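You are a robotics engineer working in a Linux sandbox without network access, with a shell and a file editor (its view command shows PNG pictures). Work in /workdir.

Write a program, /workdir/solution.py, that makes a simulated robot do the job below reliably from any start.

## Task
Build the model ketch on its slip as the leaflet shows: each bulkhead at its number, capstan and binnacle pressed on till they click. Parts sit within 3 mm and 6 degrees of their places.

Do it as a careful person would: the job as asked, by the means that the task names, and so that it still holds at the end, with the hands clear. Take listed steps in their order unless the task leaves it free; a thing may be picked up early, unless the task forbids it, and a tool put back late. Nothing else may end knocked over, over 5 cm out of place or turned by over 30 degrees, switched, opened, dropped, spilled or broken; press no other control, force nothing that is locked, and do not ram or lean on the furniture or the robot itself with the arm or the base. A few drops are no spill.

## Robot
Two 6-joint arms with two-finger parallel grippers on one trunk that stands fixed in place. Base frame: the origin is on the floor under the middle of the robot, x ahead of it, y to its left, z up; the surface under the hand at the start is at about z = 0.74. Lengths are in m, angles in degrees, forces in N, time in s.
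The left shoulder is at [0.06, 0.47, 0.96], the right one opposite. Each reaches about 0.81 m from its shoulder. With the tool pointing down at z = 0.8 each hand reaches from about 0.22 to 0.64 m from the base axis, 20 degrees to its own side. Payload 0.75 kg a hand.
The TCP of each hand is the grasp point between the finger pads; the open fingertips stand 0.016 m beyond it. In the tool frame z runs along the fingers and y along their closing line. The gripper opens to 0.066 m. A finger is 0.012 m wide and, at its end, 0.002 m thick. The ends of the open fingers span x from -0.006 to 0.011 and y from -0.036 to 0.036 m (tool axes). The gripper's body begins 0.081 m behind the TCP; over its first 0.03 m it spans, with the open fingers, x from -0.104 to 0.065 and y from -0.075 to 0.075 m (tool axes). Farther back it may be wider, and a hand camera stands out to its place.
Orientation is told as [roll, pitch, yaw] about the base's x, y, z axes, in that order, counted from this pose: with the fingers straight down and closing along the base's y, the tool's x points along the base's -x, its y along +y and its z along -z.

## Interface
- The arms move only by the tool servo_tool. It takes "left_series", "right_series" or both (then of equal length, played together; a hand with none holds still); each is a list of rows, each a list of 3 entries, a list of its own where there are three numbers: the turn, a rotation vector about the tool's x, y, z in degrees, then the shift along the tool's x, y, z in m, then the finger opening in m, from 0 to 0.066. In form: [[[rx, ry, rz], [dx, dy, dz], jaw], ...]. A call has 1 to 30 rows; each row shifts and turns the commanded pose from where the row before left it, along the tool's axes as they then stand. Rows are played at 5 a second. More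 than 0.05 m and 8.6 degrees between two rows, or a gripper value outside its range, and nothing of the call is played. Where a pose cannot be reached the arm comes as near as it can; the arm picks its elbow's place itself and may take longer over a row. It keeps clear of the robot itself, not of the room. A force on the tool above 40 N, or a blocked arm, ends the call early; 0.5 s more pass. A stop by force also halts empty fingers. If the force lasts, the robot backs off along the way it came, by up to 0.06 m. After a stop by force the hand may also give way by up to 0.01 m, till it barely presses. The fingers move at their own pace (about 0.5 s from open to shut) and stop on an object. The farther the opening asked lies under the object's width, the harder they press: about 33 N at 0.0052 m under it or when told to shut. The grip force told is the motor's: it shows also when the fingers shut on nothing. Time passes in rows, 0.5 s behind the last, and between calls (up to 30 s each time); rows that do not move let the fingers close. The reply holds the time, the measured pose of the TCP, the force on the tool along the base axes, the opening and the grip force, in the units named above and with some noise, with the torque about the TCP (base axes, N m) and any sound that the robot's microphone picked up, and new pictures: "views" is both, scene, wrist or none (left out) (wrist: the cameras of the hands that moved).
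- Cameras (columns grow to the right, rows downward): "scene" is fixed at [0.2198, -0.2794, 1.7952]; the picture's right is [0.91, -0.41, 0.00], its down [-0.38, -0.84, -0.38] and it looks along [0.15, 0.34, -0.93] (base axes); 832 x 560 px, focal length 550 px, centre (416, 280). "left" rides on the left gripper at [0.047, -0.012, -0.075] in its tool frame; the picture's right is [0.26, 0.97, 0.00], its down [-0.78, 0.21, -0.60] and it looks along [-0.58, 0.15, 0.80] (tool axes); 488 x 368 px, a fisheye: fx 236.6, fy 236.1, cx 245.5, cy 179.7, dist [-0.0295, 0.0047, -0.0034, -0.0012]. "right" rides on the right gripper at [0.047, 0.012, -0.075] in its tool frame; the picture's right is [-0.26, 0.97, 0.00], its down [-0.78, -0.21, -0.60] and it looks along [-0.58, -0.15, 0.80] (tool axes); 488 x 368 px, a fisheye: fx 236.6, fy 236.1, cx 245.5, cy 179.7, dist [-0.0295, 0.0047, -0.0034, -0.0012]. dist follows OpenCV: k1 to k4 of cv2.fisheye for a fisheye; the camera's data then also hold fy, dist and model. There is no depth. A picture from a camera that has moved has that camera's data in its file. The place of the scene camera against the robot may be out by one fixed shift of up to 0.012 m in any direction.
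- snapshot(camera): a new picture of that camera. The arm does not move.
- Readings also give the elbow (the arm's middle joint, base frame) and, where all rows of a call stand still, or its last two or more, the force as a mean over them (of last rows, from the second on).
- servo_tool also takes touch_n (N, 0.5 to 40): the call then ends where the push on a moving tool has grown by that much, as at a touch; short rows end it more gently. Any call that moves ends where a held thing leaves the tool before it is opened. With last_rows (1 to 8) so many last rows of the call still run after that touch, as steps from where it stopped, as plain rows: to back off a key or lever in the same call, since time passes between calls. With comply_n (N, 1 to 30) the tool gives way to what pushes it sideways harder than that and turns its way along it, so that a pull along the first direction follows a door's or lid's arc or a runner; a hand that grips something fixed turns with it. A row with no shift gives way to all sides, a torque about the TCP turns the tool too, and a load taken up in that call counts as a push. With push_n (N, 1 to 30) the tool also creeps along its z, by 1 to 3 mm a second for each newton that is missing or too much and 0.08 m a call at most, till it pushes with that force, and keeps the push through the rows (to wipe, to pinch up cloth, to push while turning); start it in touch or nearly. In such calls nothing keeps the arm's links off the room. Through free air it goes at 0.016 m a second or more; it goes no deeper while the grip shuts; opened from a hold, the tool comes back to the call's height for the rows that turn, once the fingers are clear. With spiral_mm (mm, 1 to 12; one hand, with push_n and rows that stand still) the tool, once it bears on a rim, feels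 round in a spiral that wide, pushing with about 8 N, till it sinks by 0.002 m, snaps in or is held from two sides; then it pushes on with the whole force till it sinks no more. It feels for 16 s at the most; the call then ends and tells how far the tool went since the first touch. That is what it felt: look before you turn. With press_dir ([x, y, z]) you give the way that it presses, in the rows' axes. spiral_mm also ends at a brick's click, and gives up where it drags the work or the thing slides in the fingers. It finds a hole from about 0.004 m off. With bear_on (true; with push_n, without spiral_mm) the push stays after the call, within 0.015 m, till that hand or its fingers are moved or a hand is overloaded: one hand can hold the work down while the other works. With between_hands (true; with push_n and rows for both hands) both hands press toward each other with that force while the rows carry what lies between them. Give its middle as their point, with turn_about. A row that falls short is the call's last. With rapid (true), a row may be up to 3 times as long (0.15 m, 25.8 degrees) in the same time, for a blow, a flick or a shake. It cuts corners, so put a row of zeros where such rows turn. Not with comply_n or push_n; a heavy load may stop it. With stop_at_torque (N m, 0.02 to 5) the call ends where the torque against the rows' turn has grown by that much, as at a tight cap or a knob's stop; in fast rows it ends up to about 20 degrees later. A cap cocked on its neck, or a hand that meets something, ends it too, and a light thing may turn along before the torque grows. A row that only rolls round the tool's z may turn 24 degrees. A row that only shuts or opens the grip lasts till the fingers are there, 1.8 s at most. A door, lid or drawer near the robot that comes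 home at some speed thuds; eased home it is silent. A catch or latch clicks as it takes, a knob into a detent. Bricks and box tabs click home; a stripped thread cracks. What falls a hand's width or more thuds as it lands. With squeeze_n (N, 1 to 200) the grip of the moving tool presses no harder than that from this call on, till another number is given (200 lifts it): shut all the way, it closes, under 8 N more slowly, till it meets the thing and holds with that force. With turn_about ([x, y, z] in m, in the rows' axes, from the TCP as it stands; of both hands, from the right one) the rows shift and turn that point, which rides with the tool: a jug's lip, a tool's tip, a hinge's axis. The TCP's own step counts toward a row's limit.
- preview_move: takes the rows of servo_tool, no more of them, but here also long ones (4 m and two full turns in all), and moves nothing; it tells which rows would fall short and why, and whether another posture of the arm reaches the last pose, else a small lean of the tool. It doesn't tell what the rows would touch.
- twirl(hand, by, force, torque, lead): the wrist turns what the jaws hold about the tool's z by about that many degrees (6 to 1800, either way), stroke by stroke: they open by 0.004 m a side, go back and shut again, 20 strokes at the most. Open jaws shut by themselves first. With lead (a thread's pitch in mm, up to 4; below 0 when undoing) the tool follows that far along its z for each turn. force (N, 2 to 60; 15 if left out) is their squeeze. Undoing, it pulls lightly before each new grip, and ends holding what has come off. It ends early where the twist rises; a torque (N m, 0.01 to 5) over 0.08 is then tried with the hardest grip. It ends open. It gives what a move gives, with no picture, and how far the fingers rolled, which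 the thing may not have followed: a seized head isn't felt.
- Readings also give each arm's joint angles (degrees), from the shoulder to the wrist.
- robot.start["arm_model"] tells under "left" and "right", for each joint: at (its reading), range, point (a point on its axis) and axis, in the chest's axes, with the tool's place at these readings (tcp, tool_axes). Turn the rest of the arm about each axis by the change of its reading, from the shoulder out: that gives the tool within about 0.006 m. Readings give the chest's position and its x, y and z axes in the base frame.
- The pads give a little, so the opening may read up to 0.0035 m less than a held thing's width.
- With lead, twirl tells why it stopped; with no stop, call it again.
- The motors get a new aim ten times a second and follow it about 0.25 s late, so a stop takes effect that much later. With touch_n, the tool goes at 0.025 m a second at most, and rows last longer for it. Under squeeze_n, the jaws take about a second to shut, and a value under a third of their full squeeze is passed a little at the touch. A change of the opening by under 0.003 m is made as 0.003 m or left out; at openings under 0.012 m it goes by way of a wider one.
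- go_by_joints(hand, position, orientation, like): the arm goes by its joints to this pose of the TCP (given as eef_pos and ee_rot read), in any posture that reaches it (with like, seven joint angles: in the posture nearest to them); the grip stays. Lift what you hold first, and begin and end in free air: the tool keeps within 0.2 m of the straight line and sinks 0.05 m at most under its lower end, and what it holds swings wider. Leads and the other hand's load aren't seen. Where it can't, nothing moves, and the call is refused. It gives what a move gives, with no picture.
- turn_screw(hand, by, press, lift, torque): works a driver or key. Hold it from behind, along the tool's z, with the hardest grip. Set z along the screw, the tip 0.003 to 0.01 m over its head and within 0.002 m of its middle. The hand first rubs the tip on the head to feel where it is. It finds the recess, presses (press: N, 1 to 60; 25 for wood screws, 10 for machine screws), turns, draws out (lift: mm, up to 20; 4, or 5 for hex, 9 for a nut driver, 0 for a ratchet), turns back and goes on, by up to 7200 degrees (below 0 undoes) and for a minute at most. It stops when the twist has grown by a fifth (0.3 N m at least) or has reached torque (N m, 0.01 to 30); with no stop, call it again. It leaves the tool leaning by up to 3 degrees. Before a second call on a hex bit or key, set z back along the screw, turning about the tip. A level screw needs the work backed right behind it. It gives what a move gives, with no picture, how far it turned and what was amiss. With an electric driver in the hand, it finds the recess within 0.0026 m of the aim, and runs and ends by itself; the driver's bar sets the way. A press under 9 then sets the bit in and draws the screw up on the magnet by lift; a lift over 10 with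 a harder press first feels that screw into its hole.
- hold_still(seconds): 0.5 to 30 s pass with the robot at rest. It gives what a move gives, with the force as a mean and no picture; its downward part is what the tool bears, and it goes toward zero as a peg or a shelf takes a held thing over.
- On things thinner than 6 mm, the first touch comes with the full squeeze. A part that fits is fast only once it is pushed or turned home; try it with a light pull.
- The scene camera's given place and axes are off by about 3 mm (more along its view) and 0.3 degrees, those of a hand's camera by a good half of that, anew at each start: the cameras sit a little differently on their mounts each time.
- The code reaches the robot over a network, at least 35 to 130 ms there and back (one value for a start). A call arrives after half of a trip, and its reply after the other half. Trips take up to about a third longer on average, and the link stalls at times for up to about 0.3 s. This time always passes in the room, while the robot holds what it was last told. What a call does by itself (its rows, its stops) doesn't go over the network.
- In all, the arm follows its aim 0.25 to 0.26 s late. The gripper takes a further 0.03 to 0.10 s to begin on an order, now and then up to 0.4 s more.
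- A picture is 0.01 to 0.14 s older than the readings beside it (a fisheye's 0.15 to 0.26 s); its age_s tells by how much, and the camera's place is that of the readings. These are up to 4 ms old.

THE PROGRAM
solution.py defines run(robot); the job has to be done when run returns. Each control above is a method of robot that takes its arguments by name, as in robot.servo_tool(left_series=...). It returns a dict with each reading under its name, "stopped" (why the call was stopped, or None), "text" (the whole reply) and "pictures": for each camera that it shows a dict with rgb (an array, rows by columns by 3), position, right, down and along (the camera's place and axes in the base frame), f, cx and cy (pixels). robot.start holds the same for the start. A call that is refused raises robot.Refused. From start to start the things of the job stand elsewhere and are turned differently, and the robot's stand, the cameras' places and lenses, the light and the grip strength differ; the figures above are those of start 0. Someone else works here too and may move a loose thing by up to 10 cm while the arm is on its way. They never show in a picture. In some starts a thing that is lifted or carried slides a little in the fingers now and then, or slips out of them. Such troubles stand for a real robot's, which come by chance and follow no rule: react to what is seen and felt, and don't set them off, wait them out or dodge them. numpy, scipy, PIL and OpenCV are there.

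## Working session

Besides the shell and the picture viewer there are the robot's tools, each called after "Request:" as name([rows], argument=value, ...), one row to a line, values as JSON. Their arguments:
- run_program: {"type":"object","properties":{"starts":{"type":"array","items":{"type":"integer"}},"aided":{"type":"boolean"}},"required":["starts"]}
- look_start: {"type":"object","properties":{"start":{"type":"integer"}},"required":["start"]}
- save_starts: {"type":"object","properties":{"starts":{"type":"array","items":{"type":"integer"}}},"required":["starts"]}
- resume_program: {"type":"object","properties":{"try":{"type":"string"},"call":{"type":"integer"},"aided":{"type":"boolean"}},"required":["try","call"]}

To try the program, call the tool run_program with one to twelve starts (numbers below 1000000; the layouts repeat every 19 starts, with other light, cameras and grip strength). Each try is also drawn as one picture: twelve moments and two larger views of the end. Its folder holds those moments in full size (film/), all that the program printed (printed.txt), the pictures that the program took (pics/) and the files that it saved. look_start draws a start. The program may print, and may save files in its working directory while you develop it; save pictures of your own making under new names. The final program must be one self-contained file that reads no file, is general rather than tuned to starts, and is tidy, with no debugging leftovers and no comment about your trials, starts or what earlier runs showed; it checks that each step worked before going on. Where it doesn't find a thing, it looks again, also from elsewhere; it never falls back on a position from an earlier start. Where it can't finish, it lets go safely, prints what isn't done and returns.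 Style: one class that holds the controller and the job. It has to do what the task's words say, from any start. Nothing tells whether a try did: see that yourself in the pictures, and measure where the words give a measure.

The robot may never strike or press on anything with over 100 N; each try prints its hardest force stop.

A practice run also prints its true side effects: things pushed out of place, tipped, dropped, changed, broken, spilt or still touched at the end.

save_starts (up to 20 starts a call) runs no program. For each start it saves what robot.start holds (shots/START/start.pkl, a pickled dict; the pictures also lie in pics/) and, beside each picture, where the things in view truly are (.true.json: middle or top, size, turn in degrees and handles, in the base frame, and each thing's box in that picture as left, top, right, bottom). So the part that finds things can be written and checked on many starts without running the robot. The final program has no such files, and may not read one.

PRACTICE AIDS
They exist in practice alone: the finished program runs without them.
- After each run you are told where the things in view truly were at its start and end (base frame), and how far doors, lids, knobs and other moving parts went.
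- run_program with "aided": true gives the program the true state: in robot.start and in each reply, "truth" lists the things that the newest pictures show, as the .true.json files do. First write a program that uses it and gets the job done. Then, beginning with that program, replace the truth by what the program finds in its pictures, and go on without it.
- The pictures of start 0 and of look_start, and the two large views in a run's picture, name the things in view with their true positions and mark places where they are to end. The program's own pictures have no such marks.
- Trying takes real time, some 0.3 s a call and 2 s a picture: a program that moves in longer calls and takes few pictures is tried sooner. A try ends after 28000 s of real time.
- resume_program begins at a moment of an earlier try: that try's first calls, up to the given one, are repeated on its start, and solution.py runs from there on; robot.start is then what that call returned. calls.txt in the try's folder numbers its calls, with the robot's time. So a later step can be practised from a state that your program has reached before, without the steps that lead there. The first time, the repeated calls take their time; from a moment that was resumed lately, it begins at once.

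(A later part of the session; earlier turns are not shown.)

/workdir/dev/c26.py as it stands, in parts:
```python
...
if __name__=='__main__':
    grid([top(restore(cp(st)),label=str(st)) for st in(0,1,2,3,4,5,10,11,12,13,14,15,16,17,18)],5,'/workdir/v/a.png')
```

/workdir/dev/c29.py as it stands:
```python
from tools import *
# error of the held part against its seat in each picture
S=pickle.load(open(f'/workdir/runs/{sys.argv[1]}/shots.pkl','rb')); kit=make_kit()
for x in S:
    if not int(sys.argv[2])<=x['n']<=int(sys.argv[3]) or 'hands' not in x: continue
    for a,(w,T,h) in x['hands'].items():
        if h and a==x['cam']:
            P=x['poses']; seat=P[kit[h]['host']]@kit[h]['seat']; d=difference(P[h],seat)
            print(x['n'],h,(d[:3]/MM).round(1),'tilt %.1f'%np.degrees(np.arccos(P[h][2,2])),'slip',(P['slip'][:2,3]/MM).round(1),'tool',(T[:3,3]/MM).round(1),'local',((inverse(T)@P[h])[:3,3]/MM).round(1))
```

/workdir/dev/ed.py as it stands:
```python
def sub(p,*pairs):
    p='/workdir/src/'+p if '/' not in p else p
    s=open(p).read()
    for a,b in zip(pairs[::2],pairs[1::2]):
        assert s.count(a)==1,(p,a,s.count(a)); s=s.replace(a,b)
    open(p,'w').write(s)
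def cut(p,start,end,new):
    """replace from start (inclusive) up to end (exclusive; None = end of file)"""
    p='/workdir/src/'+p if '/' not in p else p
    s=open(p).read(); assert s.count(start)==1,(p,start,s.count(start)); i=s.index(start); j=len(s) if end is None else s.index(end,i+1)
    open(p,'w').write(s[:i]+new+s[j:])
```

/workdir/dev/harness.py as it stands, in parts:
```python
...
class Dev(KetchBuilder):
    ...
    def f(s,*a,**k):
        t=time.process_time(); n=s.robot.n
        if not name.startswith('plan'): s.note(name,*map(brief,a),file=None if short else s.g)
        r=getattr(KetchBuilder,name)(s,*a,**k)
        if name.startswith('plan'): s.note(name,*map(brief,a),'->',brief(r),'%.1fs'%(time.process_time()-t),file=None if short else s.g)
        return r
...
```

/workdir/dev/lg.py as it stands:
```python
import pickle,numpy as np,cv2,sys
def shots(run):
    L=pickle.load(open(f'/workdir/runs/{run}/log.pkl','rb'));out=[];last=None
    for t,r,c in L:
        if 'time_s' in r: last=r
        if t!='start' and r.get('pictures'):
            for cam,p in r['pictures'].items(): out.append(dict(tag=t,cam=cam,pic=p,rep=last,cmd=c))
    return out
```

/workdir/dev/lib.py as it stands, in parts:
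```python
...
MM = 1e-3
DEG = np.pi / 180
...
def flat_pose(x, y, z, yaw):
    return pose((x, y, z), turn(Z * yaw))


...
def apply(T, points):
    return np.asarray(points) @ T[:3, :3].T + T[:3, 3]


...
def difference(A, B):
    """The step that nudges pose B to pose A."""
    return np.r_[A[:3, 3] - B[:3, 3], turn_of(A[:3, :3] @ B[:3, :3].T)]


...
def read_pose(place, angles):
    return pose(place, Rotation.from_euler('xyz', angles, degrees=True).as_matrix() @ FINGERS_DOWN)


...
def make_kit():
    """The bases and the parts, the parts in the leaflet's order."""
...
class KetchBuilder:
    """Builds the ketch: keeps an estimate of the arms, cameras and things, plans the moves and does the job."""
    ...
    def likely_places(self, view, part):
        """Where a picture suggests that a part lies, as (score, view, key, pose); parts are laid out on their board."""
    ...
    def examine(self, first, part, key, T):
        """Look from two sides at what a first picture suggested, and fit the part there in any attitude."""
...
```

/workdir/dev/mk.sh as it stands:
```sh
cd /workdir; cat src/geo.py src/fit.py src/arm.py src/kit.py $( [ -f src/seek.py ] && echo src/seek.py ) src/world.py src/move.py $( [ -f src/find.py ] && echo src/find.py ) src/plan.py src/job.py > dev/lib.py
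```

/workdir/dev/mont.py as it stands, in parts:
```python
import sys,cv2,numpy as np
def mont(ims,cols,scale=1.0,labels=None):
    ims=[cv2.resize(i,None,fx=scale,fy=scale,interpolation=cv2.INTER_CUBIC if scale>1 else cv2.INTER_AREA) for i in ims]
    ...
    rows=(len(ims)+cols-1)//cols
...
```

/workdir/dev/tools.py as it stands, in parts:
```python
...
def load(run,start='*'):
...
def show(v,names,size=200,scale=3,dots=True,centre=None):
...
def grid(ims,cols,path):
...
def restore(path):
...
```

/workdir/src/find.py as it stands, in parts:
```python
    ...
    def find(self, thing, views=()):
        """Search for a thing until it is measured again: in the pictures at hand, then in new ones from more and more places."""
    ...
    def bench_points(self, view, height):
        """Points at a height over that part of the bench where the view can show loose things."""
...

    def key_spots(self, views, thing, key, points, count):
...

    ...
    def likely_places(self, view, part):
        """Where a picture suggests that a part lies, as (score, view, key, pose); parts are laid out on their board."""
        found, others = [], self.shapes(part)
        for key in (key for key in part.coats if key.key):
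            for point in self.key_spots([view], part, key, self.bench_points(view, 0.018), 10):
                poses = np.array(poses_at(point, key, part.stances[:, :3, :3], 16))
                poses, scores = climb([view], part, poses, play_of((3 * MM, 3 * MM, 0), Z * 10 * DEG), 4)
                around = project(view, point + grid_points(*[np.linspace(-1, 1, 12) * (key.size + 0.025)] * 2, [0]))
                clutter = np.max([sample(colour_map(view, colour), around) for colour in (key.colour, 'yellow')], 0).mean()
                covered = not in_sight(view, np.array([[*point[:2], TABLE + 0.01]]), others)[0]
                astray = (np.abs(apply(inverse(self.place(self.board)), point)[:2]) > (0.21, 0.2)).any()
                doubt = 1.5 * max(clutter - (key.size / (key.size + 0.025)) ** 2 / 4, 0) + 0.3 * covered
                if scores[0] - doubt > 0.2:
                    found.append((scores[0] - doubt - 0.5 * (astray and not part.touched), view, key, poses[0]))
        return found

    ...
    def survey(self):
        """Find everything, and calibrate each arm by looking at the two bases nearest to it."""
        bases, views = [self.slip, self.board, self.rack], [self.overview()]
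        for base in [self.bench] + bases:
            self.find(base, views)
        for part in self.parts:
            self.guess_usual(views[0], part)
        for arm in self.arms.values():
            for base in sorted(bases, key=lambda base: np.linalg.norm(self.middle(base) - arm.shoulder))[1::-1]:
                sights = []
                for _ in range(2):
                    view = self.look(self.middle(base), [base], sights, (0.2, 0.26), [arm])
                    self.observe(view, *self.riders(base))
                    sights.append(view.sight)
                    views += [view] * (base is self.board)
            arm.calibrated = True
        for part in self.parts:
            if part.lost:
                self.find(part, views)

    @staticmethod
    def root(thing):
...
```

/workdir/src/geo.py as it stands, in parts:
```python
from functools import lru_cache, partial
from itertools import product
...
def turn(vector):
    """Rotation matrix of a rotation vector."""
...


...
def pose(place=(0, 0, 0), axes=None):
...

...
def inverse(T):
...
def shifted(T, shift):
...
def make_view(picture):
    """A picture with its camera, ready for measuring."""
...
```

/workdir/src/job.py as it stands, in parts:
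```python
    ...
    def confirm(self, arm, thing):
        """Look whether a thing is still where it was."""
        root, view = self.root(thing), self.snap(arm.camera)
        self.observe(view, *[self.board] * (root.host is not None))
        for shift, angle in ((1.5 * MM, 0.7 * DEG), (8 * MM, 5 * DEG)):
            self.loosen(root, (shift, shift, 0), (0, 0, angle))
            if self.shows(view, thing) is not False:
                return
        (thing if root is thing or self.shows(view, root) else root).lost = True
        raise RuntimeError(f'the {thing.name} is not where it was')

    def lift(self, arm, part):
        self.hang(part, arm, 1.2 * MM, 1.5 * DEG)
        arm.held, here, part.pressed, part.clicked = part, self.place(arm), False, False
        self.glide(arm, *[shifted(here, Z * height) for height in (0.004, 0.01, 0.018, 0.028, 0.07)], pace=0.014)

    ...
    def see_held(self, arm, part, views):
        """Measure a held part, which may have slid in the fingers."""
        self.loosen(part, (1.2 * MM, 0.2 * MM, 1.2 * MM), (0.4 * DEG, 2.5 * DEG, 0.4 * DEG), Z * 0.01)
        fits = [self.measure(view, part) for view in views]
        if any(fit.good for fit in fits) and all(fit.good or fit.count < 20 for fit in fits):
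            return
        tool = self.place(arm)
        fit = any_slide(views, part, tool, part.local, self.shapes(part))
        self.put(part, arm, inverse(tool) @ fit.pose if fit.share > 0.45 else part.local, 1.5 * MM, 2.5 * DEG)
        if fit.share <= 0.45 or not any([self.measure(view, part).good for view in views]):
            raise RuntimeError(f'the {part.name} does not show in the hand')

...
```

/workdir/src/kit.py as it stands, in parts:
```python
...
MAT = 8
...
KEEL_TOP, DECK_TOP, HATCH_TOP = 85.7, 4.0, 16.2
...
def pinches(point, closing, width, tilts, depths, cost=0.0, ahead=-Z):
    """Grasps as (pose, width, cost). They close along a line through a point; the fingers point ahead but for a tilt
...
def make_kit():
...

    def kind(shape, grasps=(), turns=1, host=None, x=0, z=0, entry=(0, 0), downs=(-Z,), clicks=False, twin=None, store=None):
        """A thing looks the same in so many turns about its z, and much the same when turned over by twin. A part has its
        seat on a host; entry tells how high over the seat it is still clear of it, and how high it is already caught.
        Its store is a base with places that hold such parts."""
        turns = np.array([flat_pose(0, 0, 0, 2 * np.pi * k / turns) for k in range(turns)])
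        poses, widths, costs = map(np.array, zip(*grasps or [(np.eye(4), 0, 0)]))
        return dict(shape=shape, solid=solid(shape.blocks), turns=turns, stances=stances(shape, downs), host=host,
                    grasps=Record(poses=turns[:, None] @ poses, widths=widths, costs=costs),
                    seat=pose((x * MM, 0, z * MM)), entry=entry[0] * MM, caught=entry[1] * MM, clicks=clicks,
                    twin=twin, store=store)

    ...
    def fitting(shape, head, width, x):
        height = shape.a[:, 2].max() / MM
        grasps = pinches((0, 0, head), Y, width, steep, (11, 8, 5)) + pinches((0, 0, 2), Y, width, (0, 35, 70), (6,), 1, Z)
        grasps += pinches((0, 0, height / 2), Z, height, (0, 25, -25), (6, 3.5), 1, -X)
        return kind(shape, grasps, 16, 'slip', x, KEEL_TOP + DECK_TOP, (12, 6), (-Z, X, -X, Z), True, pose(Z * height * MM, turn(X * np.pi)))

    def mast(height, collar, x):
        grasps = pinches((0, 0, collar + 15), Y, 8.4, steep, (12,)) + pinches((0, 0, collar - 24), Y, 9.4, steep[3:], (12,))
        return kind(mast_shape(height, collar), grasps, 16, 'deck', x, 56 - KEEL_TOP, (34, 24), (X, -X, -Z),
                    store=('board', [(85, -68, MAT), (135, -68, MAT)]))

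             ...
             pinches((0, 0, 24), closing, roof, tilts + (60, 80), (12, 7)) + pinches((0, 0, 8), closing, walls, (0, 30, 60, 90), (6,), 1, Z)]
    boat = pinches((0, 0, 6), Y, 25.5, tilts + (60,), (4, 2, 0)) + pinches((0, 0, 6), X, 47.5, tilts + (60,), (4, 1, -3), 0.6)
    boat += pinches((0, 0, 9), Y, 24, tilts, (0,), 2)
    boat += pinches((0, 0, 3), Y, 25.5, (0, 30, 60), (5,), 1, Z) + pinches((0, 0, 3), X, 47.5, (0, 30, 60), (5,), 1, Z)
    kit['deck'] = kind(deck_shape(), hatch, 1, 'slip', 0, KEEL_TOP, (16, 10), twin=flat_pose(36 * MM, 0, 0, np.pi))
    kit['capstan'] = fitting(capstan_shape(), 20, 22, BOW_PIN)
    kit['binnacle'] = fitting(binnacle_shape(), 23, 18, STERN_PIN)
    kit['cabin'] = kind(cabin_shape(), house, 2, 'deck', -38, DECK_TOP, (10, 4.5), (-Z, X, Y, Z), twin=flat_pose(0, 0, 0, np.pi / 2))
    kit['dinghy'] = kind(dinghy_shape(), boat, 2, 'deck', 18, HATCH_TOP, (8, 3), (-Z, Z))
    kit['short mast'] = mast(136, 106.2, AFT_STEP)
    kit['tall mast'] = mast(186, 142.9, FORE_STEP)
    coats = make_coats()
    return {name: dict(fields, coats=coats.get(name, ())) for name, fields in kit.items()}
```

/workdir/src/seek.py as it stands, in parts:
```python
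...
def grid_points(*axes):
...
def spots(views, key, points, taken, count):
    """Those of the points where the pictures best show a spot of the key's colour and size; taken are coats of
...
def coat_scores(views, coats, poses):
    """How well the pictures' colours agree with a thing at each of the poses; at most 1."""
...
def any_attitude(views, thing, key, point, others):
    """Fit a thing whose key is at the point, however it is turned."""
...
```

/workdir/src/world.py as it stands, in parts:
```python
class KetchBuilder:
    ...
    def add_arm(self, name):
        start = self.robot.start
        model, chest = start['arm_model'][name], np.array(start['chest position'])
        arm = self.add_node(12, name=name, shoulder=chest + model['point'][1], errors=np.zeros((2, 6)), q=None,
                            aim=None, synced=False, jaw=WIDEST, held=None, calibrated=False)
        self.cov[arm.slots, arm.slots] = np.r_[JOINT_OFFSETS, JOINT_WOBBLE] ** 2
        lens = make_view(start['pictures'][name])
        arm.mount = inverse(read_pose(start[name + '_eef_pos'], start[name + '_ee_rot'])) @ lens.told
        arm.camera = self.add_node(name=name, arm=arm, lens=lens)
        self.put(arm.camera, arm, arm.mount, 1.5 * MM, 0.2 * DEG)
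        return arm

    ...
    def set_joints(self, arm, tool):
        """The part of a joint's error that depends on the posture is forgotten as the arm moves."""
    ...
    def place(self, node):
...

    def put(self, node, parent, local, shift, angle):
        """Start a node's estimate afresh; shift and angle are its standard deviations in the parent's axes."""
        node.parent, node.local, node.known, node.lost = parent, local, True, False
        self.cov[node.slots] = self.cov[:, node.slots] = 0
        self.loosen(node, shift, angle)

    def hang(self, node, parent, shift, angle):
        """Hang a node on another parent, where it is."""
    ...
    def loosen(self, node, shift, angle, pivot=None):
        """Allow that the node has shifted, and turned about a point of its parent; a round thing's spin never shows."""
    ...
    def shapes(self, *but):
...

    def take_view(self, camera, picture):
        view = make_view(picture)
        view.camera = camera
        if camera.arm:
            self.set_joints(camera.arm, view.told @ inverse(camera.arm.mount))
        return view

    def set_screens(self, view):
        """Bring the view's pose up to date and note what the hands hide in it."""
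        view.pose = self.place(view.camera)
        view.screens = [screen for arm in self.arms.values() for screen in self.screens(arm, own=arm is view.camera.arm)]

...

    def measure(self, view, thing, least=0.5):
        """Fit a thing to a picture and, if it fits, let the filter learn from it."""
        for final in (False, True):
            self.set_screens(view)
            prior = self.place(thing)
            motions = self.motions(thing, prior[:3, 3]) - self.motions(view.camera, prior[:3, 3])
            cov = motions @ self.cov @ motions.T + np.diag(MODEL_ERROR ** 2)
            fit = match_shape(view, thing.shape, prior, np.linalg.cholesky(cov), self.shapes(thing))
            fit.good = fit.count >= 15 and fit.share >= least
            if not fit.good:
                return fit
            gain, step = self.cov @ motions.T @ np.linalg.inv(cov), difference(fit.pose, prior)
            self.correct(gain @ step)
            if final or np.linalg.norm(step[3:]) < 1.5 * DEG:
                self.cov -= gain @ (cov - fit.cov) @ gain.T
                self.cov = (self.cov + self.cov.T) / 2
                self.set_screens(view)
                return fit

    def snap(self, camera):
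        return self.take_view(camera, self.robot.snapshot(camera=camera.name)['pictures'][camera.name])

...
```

```bash
cd /workdir; awk -F'[][]' '$2>=450 && $2<=535' runs/025_start6/steps.txt | grep "see.*mast\|travel" | sed 's/  */ /g; s/F \[.*//' | cut -c1-110; cd dev; python3 c29.py 025_start6 445 535; grep -n "^def show" -A22 tools.py; grep -n "^def grid" -A3 tools.py; grep -n "^def load" -A12 tools.py
```

```text
[450] travel left arr
[453] see_held right tall mast [rec rec]
[453] see left tall mast 0.84/77 ok 1.8mm 0.7deg
[453] see right tall mast 0.42/44 BAD 0.3mm 0.1deg
[453] see left tall mast 0.85/78 ok 0.2mm 0.4deg
[453] see right tall mast 0.44/45 BAD 0.3mm 0.4deg
[464] see_held right tall mast [rec rec]
[464] see left tall mast 0.83/75 ok 0.3mm 0.1deg
[464] see right tall mast 0.42/47 BAD 0.3mm 0.5deg
[464] see left tall mast 0.85/75 ok 0.2mm 0.3deg
[464] see right tall mast 0.50/45 ok 0.0mm 0.3deg
[475] see_held right tall mast [rec rec]
[475] see left tall mast 0.85/76 ok 0.7mm 0.3deg
[475] see right tall mast 0.47/46 BAD 0.3mm 0.2deg
[475] see left tall mast 0.85/75 ok 0.2mm 0.1deg
[475] see right tall mast 0.46/48 BAD 0.0mm 0.1deg
[485] see_held right tall mast [rec rec]
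[485] see left tall mast 0.83/77 ok 0.1mm 0.2deg
[485] see right tall mast 0.41/49 BAD 0.3mm 0.3deg
[485] see left tall mast 0.85/76 ok 0.1mm 0.3deg
[485] see right tall mast 0.43/57 BAD 0.1mm 0.3deg
[495] see_held right tall mast [rec rec]
[495] see left tall mast 0.84/75 ok 0.5mm 0.3deg
[495] see right tall mast 0.43/53 BAD 0.2mm 0.5deg
[495] see left tall mast 0.86/74 ok 0.2mm 0.2deg
[495] see right tall mast 0.45/49 BAD 0.1mm 0.2deg
[495] travel right (0.343 -0.022 1.025 y104 t50)
[496] travel left arr
[500] see_held right tall mast [rec rec]
[500] see left tall mast 0.85/92 ok 2.8mm 1.0deg
[500] see right tall mast 0.50/50 BAD 0.4mm 0.7deg
[500] see left tall mast 0.87/89 ok 0.1mm 1.0deg
[500] see right tall mast 0.48/49 BAD 0.3mm 1.1deg
[510] see_held right tall mast [rec rec]
[510] see left tall mast 0.85/84 ok 0.7mm 0.2deg
[510] see right tall mast 0.53/48 ok 0.8mm 1.1deg
[520] see_held right tall mast [rec rec]
[520] see left tall mast 0.86/83 ok 0.6mm 0.1deg
[520] see right tall mast 0.52/45 ok 0.1mm 0.1deg
[530] see_held right tall mast [rec rec]
[530] see left tall mast 0.84/84 ok 0.4mm 0.0deg
[530] see right tall mast 0.53/47 ok 0.2mm 0.1deg
453 tall mast [-2.8  2.6 70. ] tilt 1.1 slip [325.4  32.1] tool [ 339.7  -21.6 1024.8] local [-120.4    1.4  103.4]
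464 tall mast [ 1.7  3.3 35.5] tilt 1.2 slip [325.3  32.2] tool [341.3 -20.8 990.9] local [-119.7    5.8  104.8]
475 tall mast [-2.6  0.1 36.5] tilt 0.8 slip [325.3  31.9] tool [341.7 -21.6 991.6] local [-119.5    4.3  104.7]
485 tall mast [ 1.8  3.4 36.4] tilt 1.2 slip [325.2  32. ] tool [341.  -20.7 991.1] local [-118.2    7.6  105.5]
495 tall mast [-4.3 -1.7 36.5] tilt 1.3 slip [325.3  31.8] tool [340.7 -21.4 991.6] local [-119.6    3.6  104.6]
500 tall mast [-6.3 -2.2 67.9] tilt 2.6 slip [325.   32.3] tool [ 339.5  -20.8 1022.9] local [-120.7    0.2  103.2]
510 tall mast [-1.8  0.7 34.9] tilt 1.1 slip [324.8  32.4] tool [336.9 -20.1 989.7] local [-120.5    0.2  103.2]
520 tall mast [-1.6  1.2 36.9] tilt 0.2 slip [324.9  32.4] tool [340.  -20.8 991.6] local [-120.1    0.4  103.4]
530 tall mast [-0.9  0.8 37.1] tilt 0.1 slip [324.9  32.3] tool [340.9 -20.3 991.7] local [-120.4    0.3  103. ]
77:def show_mask(v):
78-    px=np.stack(np.meshgrid(np.arange(488),np.arange(368)),-1).reshape(-1,2)
79-    sh,T=v.screens[0];B=inverse(T)
80-    m=hidden(sh,B[:3,3],apply(B,pixel_rays(v,px)*.5)).reshape(368,488)
81-    im=v.rgb[:,:,::-1].copy();im[m&(cv2.erode(m.astype(np.uint8),np.ones((3,3)))==0)]=(0,255,0);return im
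82-CAL={('005_start7','left'):([1.94,-0.824,0.262,-4.808,0.376,2.711],[0.92,0.256,1.525,0.176,0.021,0.124])}
83-def calibrated(run,s):
84-    v=hand_view(s);h=s['cam'];d=pickle.load(open(f'/workdir/runs/{run}/log.pkl','rb'))[0][1];am=d['arm_model'][h]
85-    M=inverse(pose(np.array(am['tcp'])+[0,0,.96],np.array(am['tool_axes'])))@make_view(d['pictures'][h]).told
86-    t=v.told@inverse(M);v.q=ik(h,t[:3,3],t[:3,:3]);v.M=M
87-    if (run,h) in CAL:
88-        o,m=map(np.array,CAL[run,h]);v.pose=pose(*fk(h,v.q+o*DEG))@nudged(M,np.r_[m[:3]*MM,m[3:]*DEG])
89-    return v
90-class Replay:
91-    def __init__(s,run): s.start=pickle.load(open(f'/workdir/runs/{run}/log.pkl','rb'))[0][1]
92-def replay_view(K,s):
93-    K.read(s['rep']);cam=K.scene if s['cam']=='scene' else K.arms[s['cam']].camera
94-    v=K.take_view(cam,s['pic']);K.set_screens(v);return v
95-KIT=None
96-def load(run,start='*'):
97-    import glob
98-    global KIT
99-    KIT=KIT or make_kit()
--
107:def show(v,names,size=200,scale=3,dots=True,centre=None):
108-    items=[(KIT[n]['shape'],v.poses[n]) for n in names if n in v.poses]
109-    n=centre or names[0]; c=project(v,apply(v.poses[n],KIT[n]['solid'].centre)); h,w=v.rgb.shape[:2]
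110-    x0=int(np.clip(c[0]-size/2,0,w-size)); y0=int(np.clip(c[1]-size/2,0,h-size))
111-    im=overlay(v,items if dots else [],scale,(x0,y0,x0+size,y0+size)).copy(); cv2.putText(im,f'{v.n} {v.cam}',(4,14),0,.5,(0,255,255),1,cv2.LINE_AA); return im
112-def grid(ims,cols,path):
113-    h=max(i.shape[0] for i in ims); w=max(i.shape[1] for i in ims); rows=-(-len(ims)//cols); o=np.zeros((rows*h,cols*w,3),np.uint8)
114-    for k,i in enumerate(ims): o[k//cols*h:k//cols*h+i.shape[0],k%cols*w:k%cols*w+i.shape[1]]=i
115-    cv2.imwrite(path,o)
116-def restore(path):
117-    K=KetchBuilder.__new__(KetchBuilder); n,st=pickle.load(open(path,'rb')); vars(K).update(st)
118-    for nm,k in make_kit().items():
119-        vars(K.things[nm]).update(k)
120-        for f in('pressed','snags'): vars(K.things[nm]).setdefault(f,0)
121-    return K
14:def gridify(im,u,v,res,grid=10):
15-    im=np.ascontiguousarray(im.astype(np.uint8));o=im.copy()
16-    for a in range(int(np.ceil(u[0]/grid))*grid,int(u[1]),grid):
17-        x=int(round((a-u[0])*res));cv2.line(o,(x,0),(x,im.shape[0]),(255,255,0),1)
--
112:def grid(ims,cols,path):
113-    h=max(i.shape[0] for i in ims); w=max(i.shape[1] for i in ims); rows=-(-len(ims)//cols); o=np.zeros((rows*h,cols*w,3),np.uint8)
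114-    for k,i in enumerate(ims): o[k//cols*h:k//cols*h+i.shape[0],k%cols*w:k%cols*w+i.shape[1]]=i
115-    cv2.imwrite(path,o)
96:def load(run,start='*'):
97-    import glob
98-    global KIT
99-    KIT=KIT or make_kit()
100-    out=[]
101-    for s in pickle.load(open(glob.glob(f'/workdir/runs/{run:03d}_start{start}')[0]+'/shots.pkl','rb')):
102-        v=Record(**s); v.smooth=cv2.GaussianBlur(v.rgb.astype(np.float32),(0,0),.6)
103-        v.maps={}
104-        if run<=15 and hasattr(v,'poses'): v.poses={k:v.pose@T for k,T in v.poses.items()}; v.hands={k:(w,v.pose@T,h) for k,(w,T,h) in v.hands.items()}
105-        v.screens=[(hand_screen(round(w,3),n==v.cam),T) for n,(w,T,_) in getattr(v,'hands',{}).items()]; out.append(v)
106-    return out
107-def show(v,names,size=200,scale=3,dots=True,centre=None):
108-    items=[(KIT[n]['shape'],v.poses[n]) for n in names if n in v.poses]
```

```bash
cd /workdir; grep -B7 "not where it was" runs/025_start14/steps.txt | grep "see " | sed -n '1,4p;17,22p' | sed 's/  */ /g'; grep -B5 "not where it was" runs/025_start17/steps.txt | grep "see "| sed 's/  */ /g'; cd dev; cat > c31.py <<'E'
from tools import *
# c31 run start:n:name:size ...
ims=[]; L={}
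for a in sys.argv[2:]:
    st,n,name,size=a.split(':'); name=name.replace('_',' '); V=L.setdefault(st,load(int(sys.argv[1]),st)); v=min((v for v in V if hasattr(v,'poses')),key=lambda v:abs(v.n-int(n)))
    if name in v.fits: v.poses[name]=v.fits[name][0]
    ims.append(cv2.resize(show(v,[name],int(size),3),(450,450),interpolation=cv2.INTER_AREA))
grid(ims,3,'/workdir/v/a.png')
E
python3 c31.py 25 6:464:tall_mast:360 6:463:tall_mast:300 14:347:binnacle:120 14:482:short_mast:300 17:583:tall_mast:360 14:356:binnacle:120
```

```text
[347] see left slip 0.60/39 ok 1.2mm 0.1deg
[347] see left binnacle 0.34/71 BAD 0.1mm 0.0deg
[347] see left slip 0.57/40 ok 3.0mm 1.0deg
[347] see left binnacle 0.25/71 BAD 0.1mm 0.0deg
[372] see left binnacle 0.35/66 BAD 0.2mm 0.0deg
[372] see left slip 0.64/44 ok 0.4mm 0.1deg
[372] see left binnacle 0.32/66 BAD 0.2mm 0.1deg
[372] see left slip 0.66/43 ok 0.0mm 0.0deg
[482] see right board 0.87/204 ok 1.4mm 0.3deg
[482] see right short mast 0.37/98 BAD 0.1mm 0.1deg
[583] see right board 0.80/161 ok 1.1mm 0.1deg
[583] see right tall mast 0.46/65 BAD 0.0mm 0.1deg
[583] see right board 0.80/160 ok 0.1mm 0.0deg
[583] see right tall mast 0.46/59 BAD 0.1mm 0.1deg
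[583] see right board 0.80/161 ok 0.0mm 0.0deg
```

View /workdir/v/a.png

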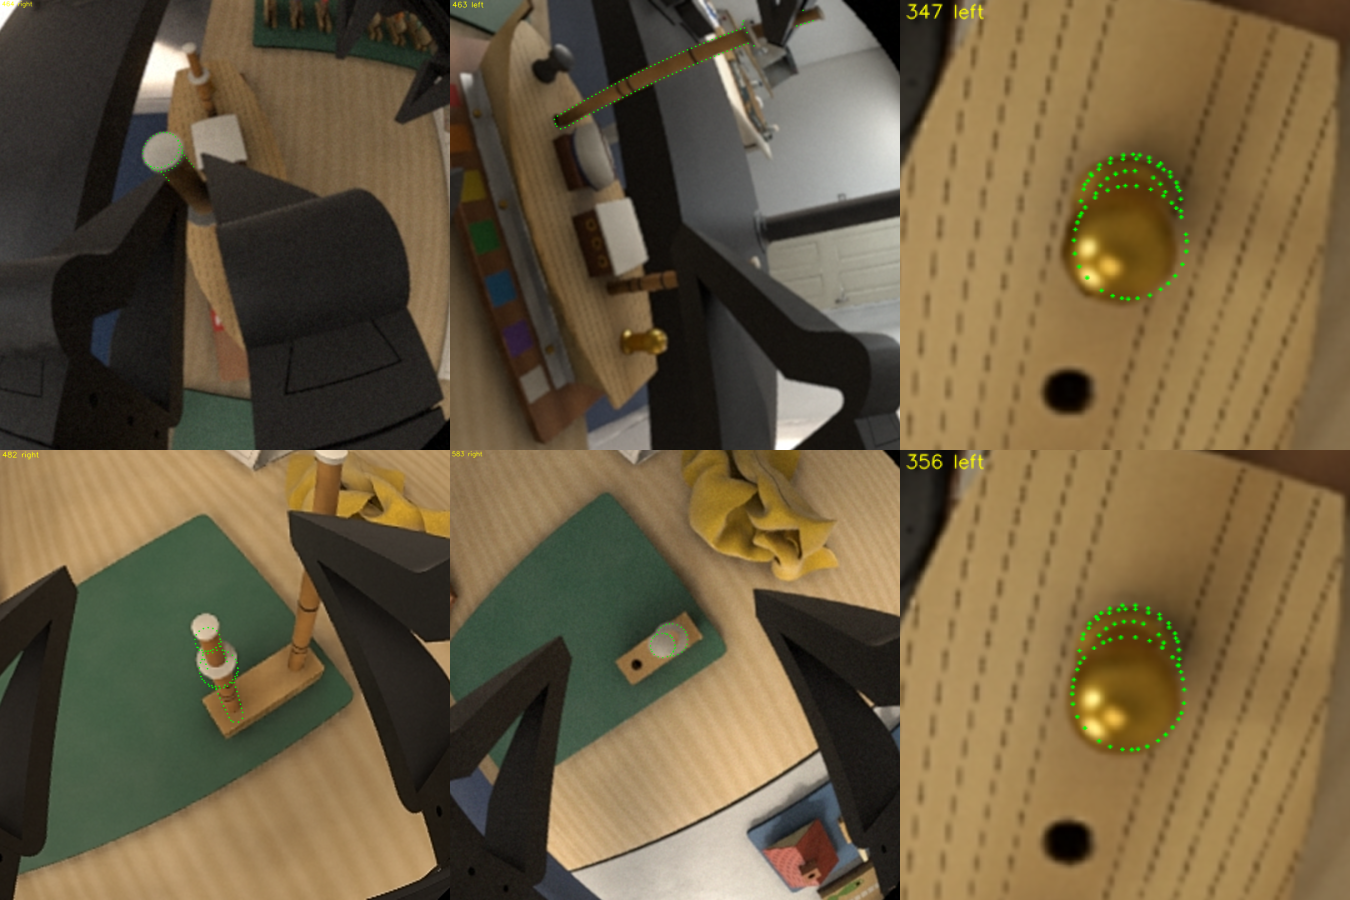

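```bash
cd /workdir; awk -F'[][]' '$2>=30 && $2<=42' runs/025_start10/steps.txt | grep "cabin" | sed 's/  */ /g' | cut -c1-120; sed -n '/^def any_attitude/,/^def aim_off/p' src/seek.py; cd dev; python3 - <<'E'
from tools import *
V=load(25,10); ims=[]
for v in V:
    if 30<v.n<=40 and hasattr(v,'poses'):
        v.poses['cabin']=flat_pose(.362,-.355,.748,77*DEG); ims.append(show(v,['cabin'],130,3))
grid(ims,4,'/workdir/v/a.png')
E
```

```text
[30] examine rec cabin rec (0.361 -0.354 0.747 y74 t0)
[30] look arr [cabin] []
[32] look arr [cabin] [arr]
[35] examine rec cabin rec (0.366 -0.355 0.747 y56 t0)
[35] look arr [cabin] []
[37] look arr [cabin] [arr]
def any_attitude(views, thing, key, point, others):
    """Fit a thing whose key is at the point, however it is turned."""
    if len(thing.turns) > 2:
        tips = [turn(X * angle * DEG) for angle in range(0, 181, 30)]
    else:
        downs = [down for down in grid_points(*[(-1, 0, 1)] * 3) if 0 < np.abs(down).sum() < 3]
        tips = [Rotation.align_vectors([-Z], [down])[0].as_matrix() for down in downs]
    poses, _ = climb(views, thing, np.array(poses_at(point, key, tips, 16)), play_of(2 * MM, 0), 300)
    poses = poses[distinct(thing, poses, 1, 20 * DEG)[:48]]
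    if thing.solid.radius > 0.036:
        poses, _ = climb(views, thing, poses, play_of(2 * MM, 8 * DEG), 24)
    return recognise(views, thing, poses, play_of(3 * MM, 15 * DEG), others)


def any_slide(views, thing, tool, grip, others):
    """Fit a held thing that may have slid and swung between the fingers."""
    steps = grid_points(*[np.arange(-9, 10, 3) * MM] * 2, np.arange(-48, 49, 6) * DEG)
    poses = np.array([tool @ pose((x, 0, z + 0.01), turn(Y * angle)) @ pose(-Z * 0.01) @ grip for x, z, angle in steps])
    scores = coat_scores(views, thing.coats, poses) - np.sum((steps * (20, 20, 0.3)) ** 2, 1)
    poses = poses[np.argsort(-scores)[:200]]
    poses = poses[distinct(thing, poses, 4 * MM, 8 * DEG)[:24]]
    return recognise(views, thing, np.r_[poses, [tool @ grip]], play_of(2 * MM, 5 * DEG), others)


def aim_off(tries):
```

View /workdir/v/a.png

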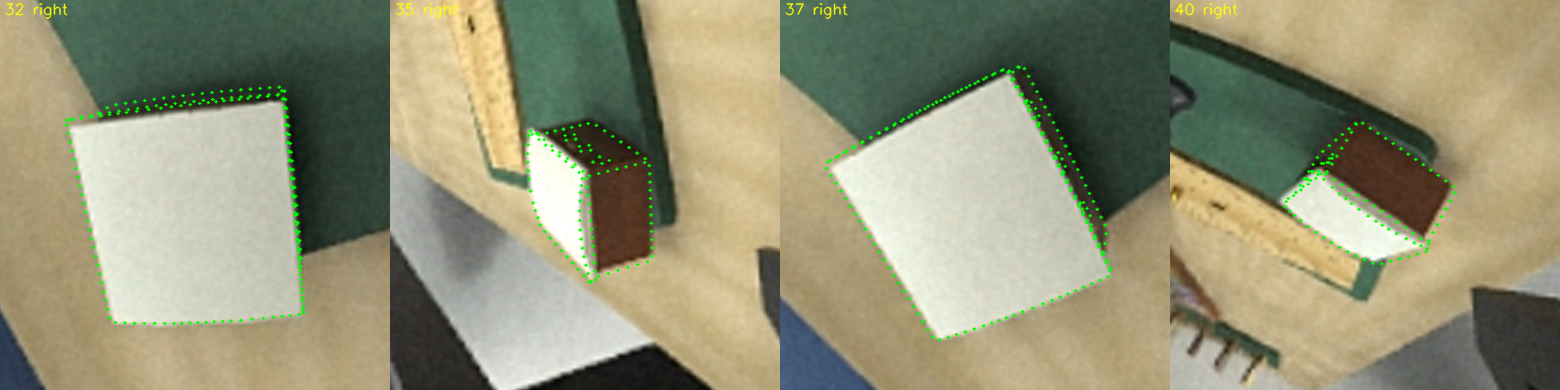

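```bash
cd /workdir; sed -n '/^def spots/,/^def poses_at/p;/^def coat_scores/,/^def [a-z_]*(/p;/^def recognise/,/^def any_att/p' src/seek.py; cd dev; python3 - <<'E'
from tools import *
V={v.n:v for v in load(25,10)}; kit=make_kit(); cab=Record(**kit['cabin']); T=flat_pose(.362,-.355,.748,77*DEG)
for a,b in((32,35),(37,40)):
    vs=[V[a],V[b]]; others=[(kit[n]['shape'],P) for n,P in V[b].poses.items() if n not in('cabin','bench')]
    print('true score',coat_scores(vs,cab.coats,T[None]),[[round(float(coat_scores([v],[c],T[None])[0]),2) for c in cab.coats] for v in vs])
    for key in cab.coats:
        pt=apply(T,key.centre); pts=pt+grid_points(*[np.arange(-.018,.019,.003)]*3); f=spots(vs,key,pts,[],1); print(key.colour,'spot',[((x-pt)/MM).round() for x in f])
        if f:
            fit=any_attitude(vs,cab,key,f[0],others); print(fit.share,fit.score,(difference(fit.pose,T)*np.r_[[1000]*3,[57]*3]).round())
E
```

```text
def spots(views, key, points, taken, count):
    """Those of the points where the pictures best show a spot of the key's colour and size; taken are coats of
    other things, as arrays of corners."""
    score = 0
    for view in views:
        shown = colour_map(view, key.colour) * view.free
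        for corners in taken:
            outline = cv2.convexHull(np.clip(project(view, corners), -1e4, 1e4).astype(np.int32))
            cv2.polylines(cv2.fillConvexPoly(shown, outline, 0), [outline], True, 0, 5)
        width = 0.3 * key.size * view.focal[0] / np.linalg.norm(points.mean(0) - view.pose[:3, 3])
        shown = cv2.GaussianBlur(shown, (0, 0), width) - key.outlined * (key.size < 0.1) * cv2.GaussianBlur(shown, (0, 0), 2.5 * width)
        pixels = project(view, points)
        score = score + np.sqrt(np.maximum(sample(shown, pixels), 0) * in_picture(view, pixels))
    found = []
    while len(found) < count and score.max() > 0.1:
        found.append(points[score.argmax()])
        score = score * (np.linalg.norm(points - found[-1], axis=1) > min(0.6 * key.size, 0.03))
    return found


def coat_scores(views, coats, poses):
def coat_scores(views, coats, poses):
    """How well the pictures' colours agree with a thing at each of the poses; at most 1."""
    """How well the pictures' colours agree with a thing at each of the poses; at most 1."""
    if len(poses) > 1000:
    if len(poses) > 1000:
        return np.concatenate([coat_scores(views, coats, some) for some in np.array_split(poses, len(poses) // 1000 + 1)])
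        return np.concatenate([coat_scores(views, coats, some) for some in np.array_split(poses, len(poses) // 1000 + 1)])
    axes, origins = poses[:, :3, :3], poses[:, None, :3, 3]
    axes, origins = poses[:, :3, :3], poses[:, None, :3, 3]
    angles = np.arange(12) * np.pi / 6
    angles = np.arange(12) * np.pi / 6
    total = weights = 1e-6
    total = weights = 1e-6
    for view, coat in ((view, coat) for view in views for coat in coats):
    for view, coat in ((view, coat) for view in views for coat in coats):
        def shown(points):
        def shown(points):
            return sample(colour_map(view, coat.colour), project(view, points @ axes.transpose(0, 2, 1) + origins))
            return sample(colour_map(view, coat.colour), project(view, points @ axes.transpose(0, 2, 1) + origins))


        sight = unit((view.pose[:3, 3] - origins) @ axes - coat.centre)
        sight = unit((view.pose[:3, 3] - origins) @ axes - coat.centre)
        slant = np.maximum(np.sum(coat.normals * sight, 2), 0)
        slant = np.maximum(np.sum(coat.normals * sight, 2), 0)
        facing = np.minimum(3 * slant, 1)
        facing = np.minimum(3 * slant, 1)
        score = np.sum(facing * shown(coat.points), 1) / (facing.sum(1) + 1e-6)
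        score = np.sum(facing * shown(coat.points), 1) / (facing.sum(1) + 1e-6)
        if coat.outlined:
        if coat.outlined:
            first = unit(np.cross(sight, (0.5, 0.6, 0.7)))
            first = unit(np.cross(sight, (0.5, 0.6, 0.7)))
            ways = np.cos(angles)[:, None] * first + np.sin(angles)[:, None] * np.cross(sight, first)
            ways = np.cos(angles)[:, None] * first + np.sin(angles)[:, None] * np.cross(sight, first)
            margin = 1.5 * MM + 0.04 * coat.size + 0.8 * np.linalg.norm(origins - view.pose[:3, 3], axis=2, keepdims=True) / view.focal[0]
            margin = 1.5 * MM + 0.04 * coat.size + 0.8 * np.linalg.norm(origins - view.pose[:3, 3], axis=2, keepdims=True) / view.focal[0]
            ring = coat.corners[np.argmax(ways @ coat.corners.T, 2)] + margin * ways
            ring = coat.corners[np.argmax(ways @ coat.corners.T, 2)] + margin * ways
            score = score - shown(np.concatenate([ring, (ring + np.roll(ring, 1, 1)) / 2], 1)).mean(1)
            score = score - shown(np.concatenate([ring, (ring + np.roll(ring, 1, 1)) / 2], 1)).mean(1)
        weight = np.sqrt(slant.mean(1) * coat.area) * (2 if coat.key else 1)
        weight = np.sqrt(slant.mean(1) * coat.area) * (2 if coat.key else 1)
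        total, weights = total + weight * score, weights + weight
        total, weights = total + weight * score, weights + weight
    return total / weights
    return total / weights




def scatter(thing, poses, spread, random):
def scatter(thing, poses, spread, random):
    """The poses, each shifted and turned about the thing's middle by a random step of the spread."""
    steps, out = random.normal(size=(len(poses), spread.shape[1])) @ spread.T, poses.copy()
    out[:, :3, :3] = Rotation.from_rotvec(steps[:, 3:]).as_matrix() @ poses[:, :3, :3]
    out[:, :3, 3] += steps[:, :3] + (poses - out)[:, :3, :3] @ thing.solid.centre
    return out


def climb(views, thing, poses, spread, keep):
    """Take the poses whose colours agree best and improve them by random steps; gives them best first, with their scores."""
    random = np.random.default_rng(0)
    poses = poses[np.argsort(-coat_scores(views, thing.coats, poses))[:keep]]
    for scale in (1, 1, 0.6, 0.6, 0.35, 0.2):
        trials = scatter(thing, np.repeat(poses, 24, 0), scale * spread, random)
        trials[::24] = poses
        scores = coat_scores(views, thing.coats, trials).reshape(-1, 24)
        poses, scores = trials[scores.argmax(1) + 24 * np.arange(len(scores))], scores.max(1)
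    return poses[np.argsort(-scores)], np.sort(scores)[::-1]


def distinct(thing, poses, shift, angle):
    """The indices of the poses that are not like an earlier one."""
    kept = []
    for k, T in enumerate(poses):
        alike = (np.trace((T @ thing.turns)[:, :3, :3] @ poses[j, :3, :3].T, axis1=1, axis2=2).max() > 1 + 2 * np.cos(angle)
                 and np.linalg.norm(apply(T, thing.solid.centre) - apply(poses[j], thing.solid.centre)) < shift for j in kept)
        if not any(alike):
            kept.append(k)
    return kept


def poses_at(point, key, tips, count):
def recognise(views, thing, poses, spread, others):
    """Fit a thing's edges from each of the poses; gives the fit whose edges and colours agree best."""
    def ranked(starts, reaches, spacing):
        fits = []
        for T in starts:
            about = spread.copy()
            about[:3] += np.cross(spread[3:].T, -T[:3, :3] @ thing.solid.centre).T
            fits.append(fit_shape(views, thing.shape, T, about, others, reaches, spacing=spacing))
        for fit, score in zip(fits, coat_scores(views, thing.coats, np.array([fit.pose for fit in fits]))):
            fit.score = score
        return sorted(fits, key=lambda fit: -fit.merit - 0.3 * fit.score)

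    poses = np.array([fit.pose for fit in ranked(poses, (8, 5), 4.0)])
    poses = poses[distinct(thing, poses, 3 * MM, 10 * DEG)[:5]]
    if thing.twin is not None:
        poses = np.r_[poses, poses[:2] @ thing.twin]
    best = ranked(poses, (5, 3, 2, 2), 2.5)[0]
    if best.share > 0.75 or best.score < 0.25:
        return best
    poses = scatter(thing, np.array([best.pose] * 8), 0.6 * spread, np.random.default_rng(0))
    return ranked([best.pose, *poses], (6, 4, 3, 2, 2), 2.5)[0]


def any_attitude(views, thing, key, point, others):
true score [0.628] [[0.95, 0.0], [0.58, 0.67]]
white spot [array([ 0.,  0., -3.])]
0.6726351954792158 0.6465843295890744 [ 1.  3. -1.  0. -1. -0.]
mahogany spot [array([-3., -9., -6.])]
0.6804799888585479 0.6470137919681809 [ 1.  3. -1.  0. -1. -0.]
true score [0.688] [[0.95, 0.0], [0.81, 0.73]]
white spot [array([ 3.,  0., -3.])]
0.6762954874469045 0.7021031367589868 [ 0. -1. -0. -0. -0.  0.]
mahogany spot [array([ -3.,   6., -12.])]
0.6803890782229042 0.7024598473448853 [ 0. -1. -0. -0. -0.  0.]
```

```bash
cd /workdir; grep -v "^$" runs/025_start10/printed.txt | head -5; sed -n '/^def colour_map/,/^def spots/p' src/seek.py; cd dev; python3 - <<'E'
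from tools import *
V={v.n:v for v in load(25,10)}; K=restore('/workdir/runs/024_start10/cp_survey.pkl'); cab=K.things['cabin']
for t in K.things.values():
    t.known=t.name in V[32].poses; t.lost=not t.known or t is cab
    if t.known: t.parent=None; t.local=V[32].poses[t.name]
K.place0=K.place
print([(v.n,v.cam) for v in V.values() if v.n<32])
for n in (5,)+tuple(k for k in V if 14<k<23):
    for s,v,key,T in K.likely_places(V[n],cab):
        if s<.3: continue
        print(n,round(s,2),key.colour,T[:3,3].round(3),end=' ')
        if abs(T[0,3]-.362)>.02: print(); continue
        for pair in ((32,35),(37,40)):
            it=iter(pair); K.look=lambda *a:(lambda v:(setattr(v,'sight',0),v)[1])(V[next(it)])
            ks=KetchBuilder.key_spots; K.key_spots=lambda *a:(lambda r:(print(np.round(r,3),end=''),r)[1])(ks(K,*a))
            K.measure=lambda *a:Record(good=True); print(K.examine(v,cab,key,T),end=' '); del K.key_spots; cab.lost=True
        print()
E
```

```text
def colour_map(view, colour):
    """How much each pixel looks like a colour of the palette."""
    if colour not in view.maps:
        if not hasattr(view, 'tones'):
            balance(view)
        miss = (view.tones - np.clip(view.tones, *np.float32(PALETTE[colour]).T)) / np.float32((0.05, 0.05, 0.15))
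        view.maps[colour] = np.exp(-np.sum(miss ** 2, 2) / 2) * view.free + 0.25 * (1 - view.free)
    return view.maps[colour]


def spots(views, key, points, taken, count):
[(5, 'scene'), (7, 'left'), (9, 'left'), (11, 'left'), (13, 'left'), (15, 'right'), (17, 'right'), (19, 'right'), (22, 'right'), (24, 'right'), (26, 'right'), (28, 'right'), (30, 'right')]
5 0.63 white [ 0.369 -0.36   0.732] [[ 0.365 -0.353  0.782]][[ 0.364 -0.357  0.773]]True [[ 0.366 -0.354  0.779]][[ 0.364 -0.355  0.77 ]]True 
5 0.49 white [ 0.551 -0.36   0.732] 
19 0.52 mahogany [ 0.375 -0.35   0.747] [[ 0.38  -0.313  0.776]][[ 0.354 -0.356  0.758]]True [[ 0.385 -0.309  0.779]][[ 0.359 -0.352  0.761]]True 
19 0.46 mahogany [ 0.363 -0.354  0.747] [[ 0.381 -0.313  0.776]][[ 0.354 -0.357  0.758]]True [[ 0.383 -0.309  0.779]][[ 0.355 -0.352  0.761]]True 
19 0.59 mahogany [ 0.369 -0.358  0.747] [[ 0.38  -0.31   0.779]][[ 0.353 -0.354  0.761]]True [[ 0.383 -0.31   0.779]][[ 0.356 -0.354  0.761]]True 
19 0.67 mahogany [ 0.379 -0.355  0.747] [[ 0.381 -0.312  0.776]][[ 0.355 -0.355  0.758]]True [[ 0.382 -0.308  0.779]][[ 0.356 -0.351  0.761]]True 
19 0.43 mahogany [ 0.38  -0.349  0.747] [[ 0.381 -0.312  0.776]][[ 0.356 -0.355  0.758]]True [[ 0.383 -0.308  0.779]][[ 0.357 -0.351  0.761]]True 
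22 0.72 white [ 0.35  -0.343  0.732] [[ 0.362 -0.357  0.773]][[ 0.362 -0.357  0.773]]True [[ 0.362 -0.357  0.773]][[ 0.363 -0.357  0.77 ]]True 
22 0.38 white [ 0.555 -0.357  0.732] 
22 0.34 white [ 0.36  -0.322  0.732] [[ 0.362 -0.356  0.773]][[ 0.362 -0.356  0.773]]True [[ 0.362 -0.356  0.773]][[ 0.363 -0.356  0.77 ]]True 
22 0.38 white [ 0.375 -0.335  0.758] [[ 0.362 -0.356  0.773]][[ 0.362 -0.356  0.773]]True [[ 0.362 -0.356  0.773]][[ 0.363 -0.356  0.77 ]]True 
22 0.44 white [ 0.34  -0.35   0.732] 
22 0.44 white [ 0.364 -0.325  0.732] [[ 0.363 -0.355  0.773]][[ 0.363 -0.355  0.773]]True [[ 0.363 -0.355  0.773]][[ 0.364 -0.355  0.77 ]]True 
22 0.34 white [ 0.545 -0.357  0.732] 
22 0.33 white [ 0.351 -0.372  0.758] [[ 0.363 -0.355  0.773]][[ 0.363 -0.355  0.773]]True [[ 0.363 -0.355  0.773]][[ 0.363 -0.355  0.77 ]]True 
22 0.77 mahogany [ 0.366 -0.355  0.747] [[ 0.394 -0.389  0.785]][[ 0.369 -0.392  0.767]]False [[ 0.391 -0.392  0.785]][[ 0.36  -0.395  0.767]]False 
22 0.97 mahogany [ 0.361 -0.354  0.747] [[ 0.393 -0.391  0.785]][[ 0.368 -0.394  0.767]]False [[ 0.39  -0.391  0.785]][[ 0.359 -0.394  0.767]]False 
22 0.46 mahogany [ 0.352 -0.369  0.747] [[ 0.392 -0.391  0.785]][[ 0.369 -0.394  0.767]]False [[ 0.392 -0.391  0.785]][[ 0.36  -0.394  0.767]]False 
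```

```bash
cd /workdir/dev; cat > p1.py <<'E'
from ed import *
sub('world.py','''        view.camera = camera
        if camera.arm:
            self.set_joints(camera.arm, view.told @ inverse(camera.arm.mount))
        return view
''','''        view.camera = camera
        return view
''','''        arm.mount = inverse(read_pose(start[name + '_eef_pos'], start[name + '_ee_rot'])) @ lens.told
''','''        mount = inverse(read_pose(start[name + '_eef_pos'], start[name + '_ee_rot'])) @ lens.told
''','self.put(arm.camera, arm, arm.mount,','self.put(arm.camera, arm, mount,',
'def measure(self, view, thing, least=0.5):','def measure(self, view, thing, least=None):','fit.share >= least','fit.share >= (least or thing.least)',
'''    def put(self, node, parent, local, shift, angle):''','''    def put(self, node, parent, local, shift, angle, pivot=None):''',
'''        self.cov[node.slots] = self.cov[:, node.slots] = 0
        self.loosen(node, shift, angle)''','''        self.cov[node.slots] = self.cov[:, node.slots] = 0
        self.loosen(node, shift, angle, pivot)''')
cut('world.py','    def take_view','    def set_screens','')
sub('world.py','''        return self.take_view(camera, self.robot.snapshot(camera=camera.name)['pictures'][camera.name])''',
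'''        view = make_view(self.robot.snapshot(camera=camera.name)['pictures'][camera.name])
        view.camera = camera
        return view''')
sub('kit.py','clicks=False, twin=None, store=None):','clicks=False, twin=None, store=None, least=0.5):',
'''Its store is a base with places that hold such parts."""''','''Its store is a base with places that hold such parts. At least that share of its edges shows in a picture."""''',
'twin=twin, store=store)','twin=twin, store=store, least=least)',
'pose(Z * height * MM, turn(X * np.pi)))','pose(Z * height * MM, turn(X * np.pi)),\n                    least=0.35)',
'''store=('board', [(85, -68, MAT), (135, -68, MAT)]))''','''store=('board', [(85, -68, MAT), (135, -68, MAT)]), least=0.4)''',
'''pinches((0, 0, collar + 15), Y, 8.4, steep, (12,))''','''pinches((0, 0, collar + 15), Y, 8.4, steep, (12, 4))''',
'''pinches((0, 0, collar - 24), Y, 9.4, steep[3:], (12,))''','''pinches((0, 0, collar - 24), Y, 9.4, steep[3:], (12, 3.5))''',
'''pinches((0, 0, 2), Y, width, (0, 35, 70), (6,), 1, Z)''','''pinches((0, 0, 2), Y, width, (0, 35, 70, 95, 120), (6, 3.5), 1, Z)''',
"'deck', 18, HATCH_TOP, (8, 3)","'deck', 18, HATCH_TOP + 1, (7, 2.5)")
sub('find.py','''        for key in (key for key in part.coats if key.key):
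            for point in self.key_spots([view], part, key, self.bench_points(view, 0.018), 10):''','''        for key in keys:
            for point in self.key_spots([view], part, key, self.bench_points(view, 0.018), 10):''',
'''        found, others = [], self.shapes(part)
''','''        found, others, keys = [], self.shapes(part), [key for key in part.coats if key.key]
''','''                    found.append((scores[0] - doubt - 0.5 * (astray and not part.touched), view, key, poses[0]))''',
'''                    uppermost = max(keys, key=lambda key: key.area * np.maximum(key.normals @ poses[0, 2, :3], 0).mean())
                    found.append((scores[0] - doubt - 0.5 * (astray and not part.touched), view, uppermost, poses[0]))''',
'''            if part.lost:
                self.find(part, views)
''','''            if part.lost:
                with suppress(LookupError):
                    self.find(part, views)
''')
sub('geo.py','from functools','from contextlib import suppress\nfrom functools')
sub('job.py','''            self.loosen(root, (shift, shift, 0), (0, 0, angle))
            if self.shows''','''            self.loosen(root, (shift, shift, 0), (0, 0, angle))
            self.loosen(thing, 0.15 * shift * (thing is not root), 0.15 * angle * (thing is not root))
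            if self.shows''',
'''        if any(fit.good for fit in fits) and all(fit.good or fit.count < 20 for fit in fits):''','''        if any(fit.good for fit in fits) and all(fit.share > 0.7 * part.least or fit.count < 20 for fit in fits):''',
'''        self.put(part, arm, inverse(tool) @ fit.pose if fit.share > 0.45 else part.local, 1.5 * MM, 2.5 * DEG)
        if fit.share <= 0.45 or not''','''        shows = fit.share > 0.9 * part.least
        self.pinch(arm, part, inverse(tool) @ fit.pose if shows else part.local)
        if not shows or not''',
'''    def lift(self, arm, part):
        self.hang(part, arm, 1.2 * MM, 1.5 * DEG)
        arm.held, here, part.pressed, part.clicked = part, self.place(arm), False, False
''','''    def pinch(self, arm, part, local=None):
        """Hang a part on the hand that grips it. The fingers square it up and centre it; along them it lies as it may."""
        local = inverse(self.place(arm)) @ self.place(part) if local is None else local
        grips = part.grasps.poses[:, np.abs(part.grasps.widths - arm.width - 1.5 * MM) < 4.5 * MM].reshape(-1, 4, 4)
        grips = local @ np.r_[grips, [inverse(local)]]
        grip = grips[np.argmax(grips[:, 1, 1] - 20 * np.abs(grips[:, 1, 3]) - 0.4 * (np.arange(len(grips)) == len(grips) - 1))]
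        square = Rotation.align_vectors([Y], [grip[:3, 1]])[0].as_matrix()
        local = pose(Z * 0.01, square) @ pose(-Z * 0.01) @ local if grip[1, 1] < 1 - 1e-9 else local
        local = shifted(local, -Y * (square @ (grip[:3, 3] - Z * 0.01))[1])
        self.put(part, arm, local, (1.3 * MM, 0.8 * MM, 1.3 * MM), (DEG, 2 * DEG, 1.5 * DEG), Z * 0.01)
        arm.held = part

    def lift(self, arm, part):
        self.pinch(arm, part)
        here, part.pressed, part.clicked = self.place(arm), False, False
''')
E
echo
```

```text
(no output)
```

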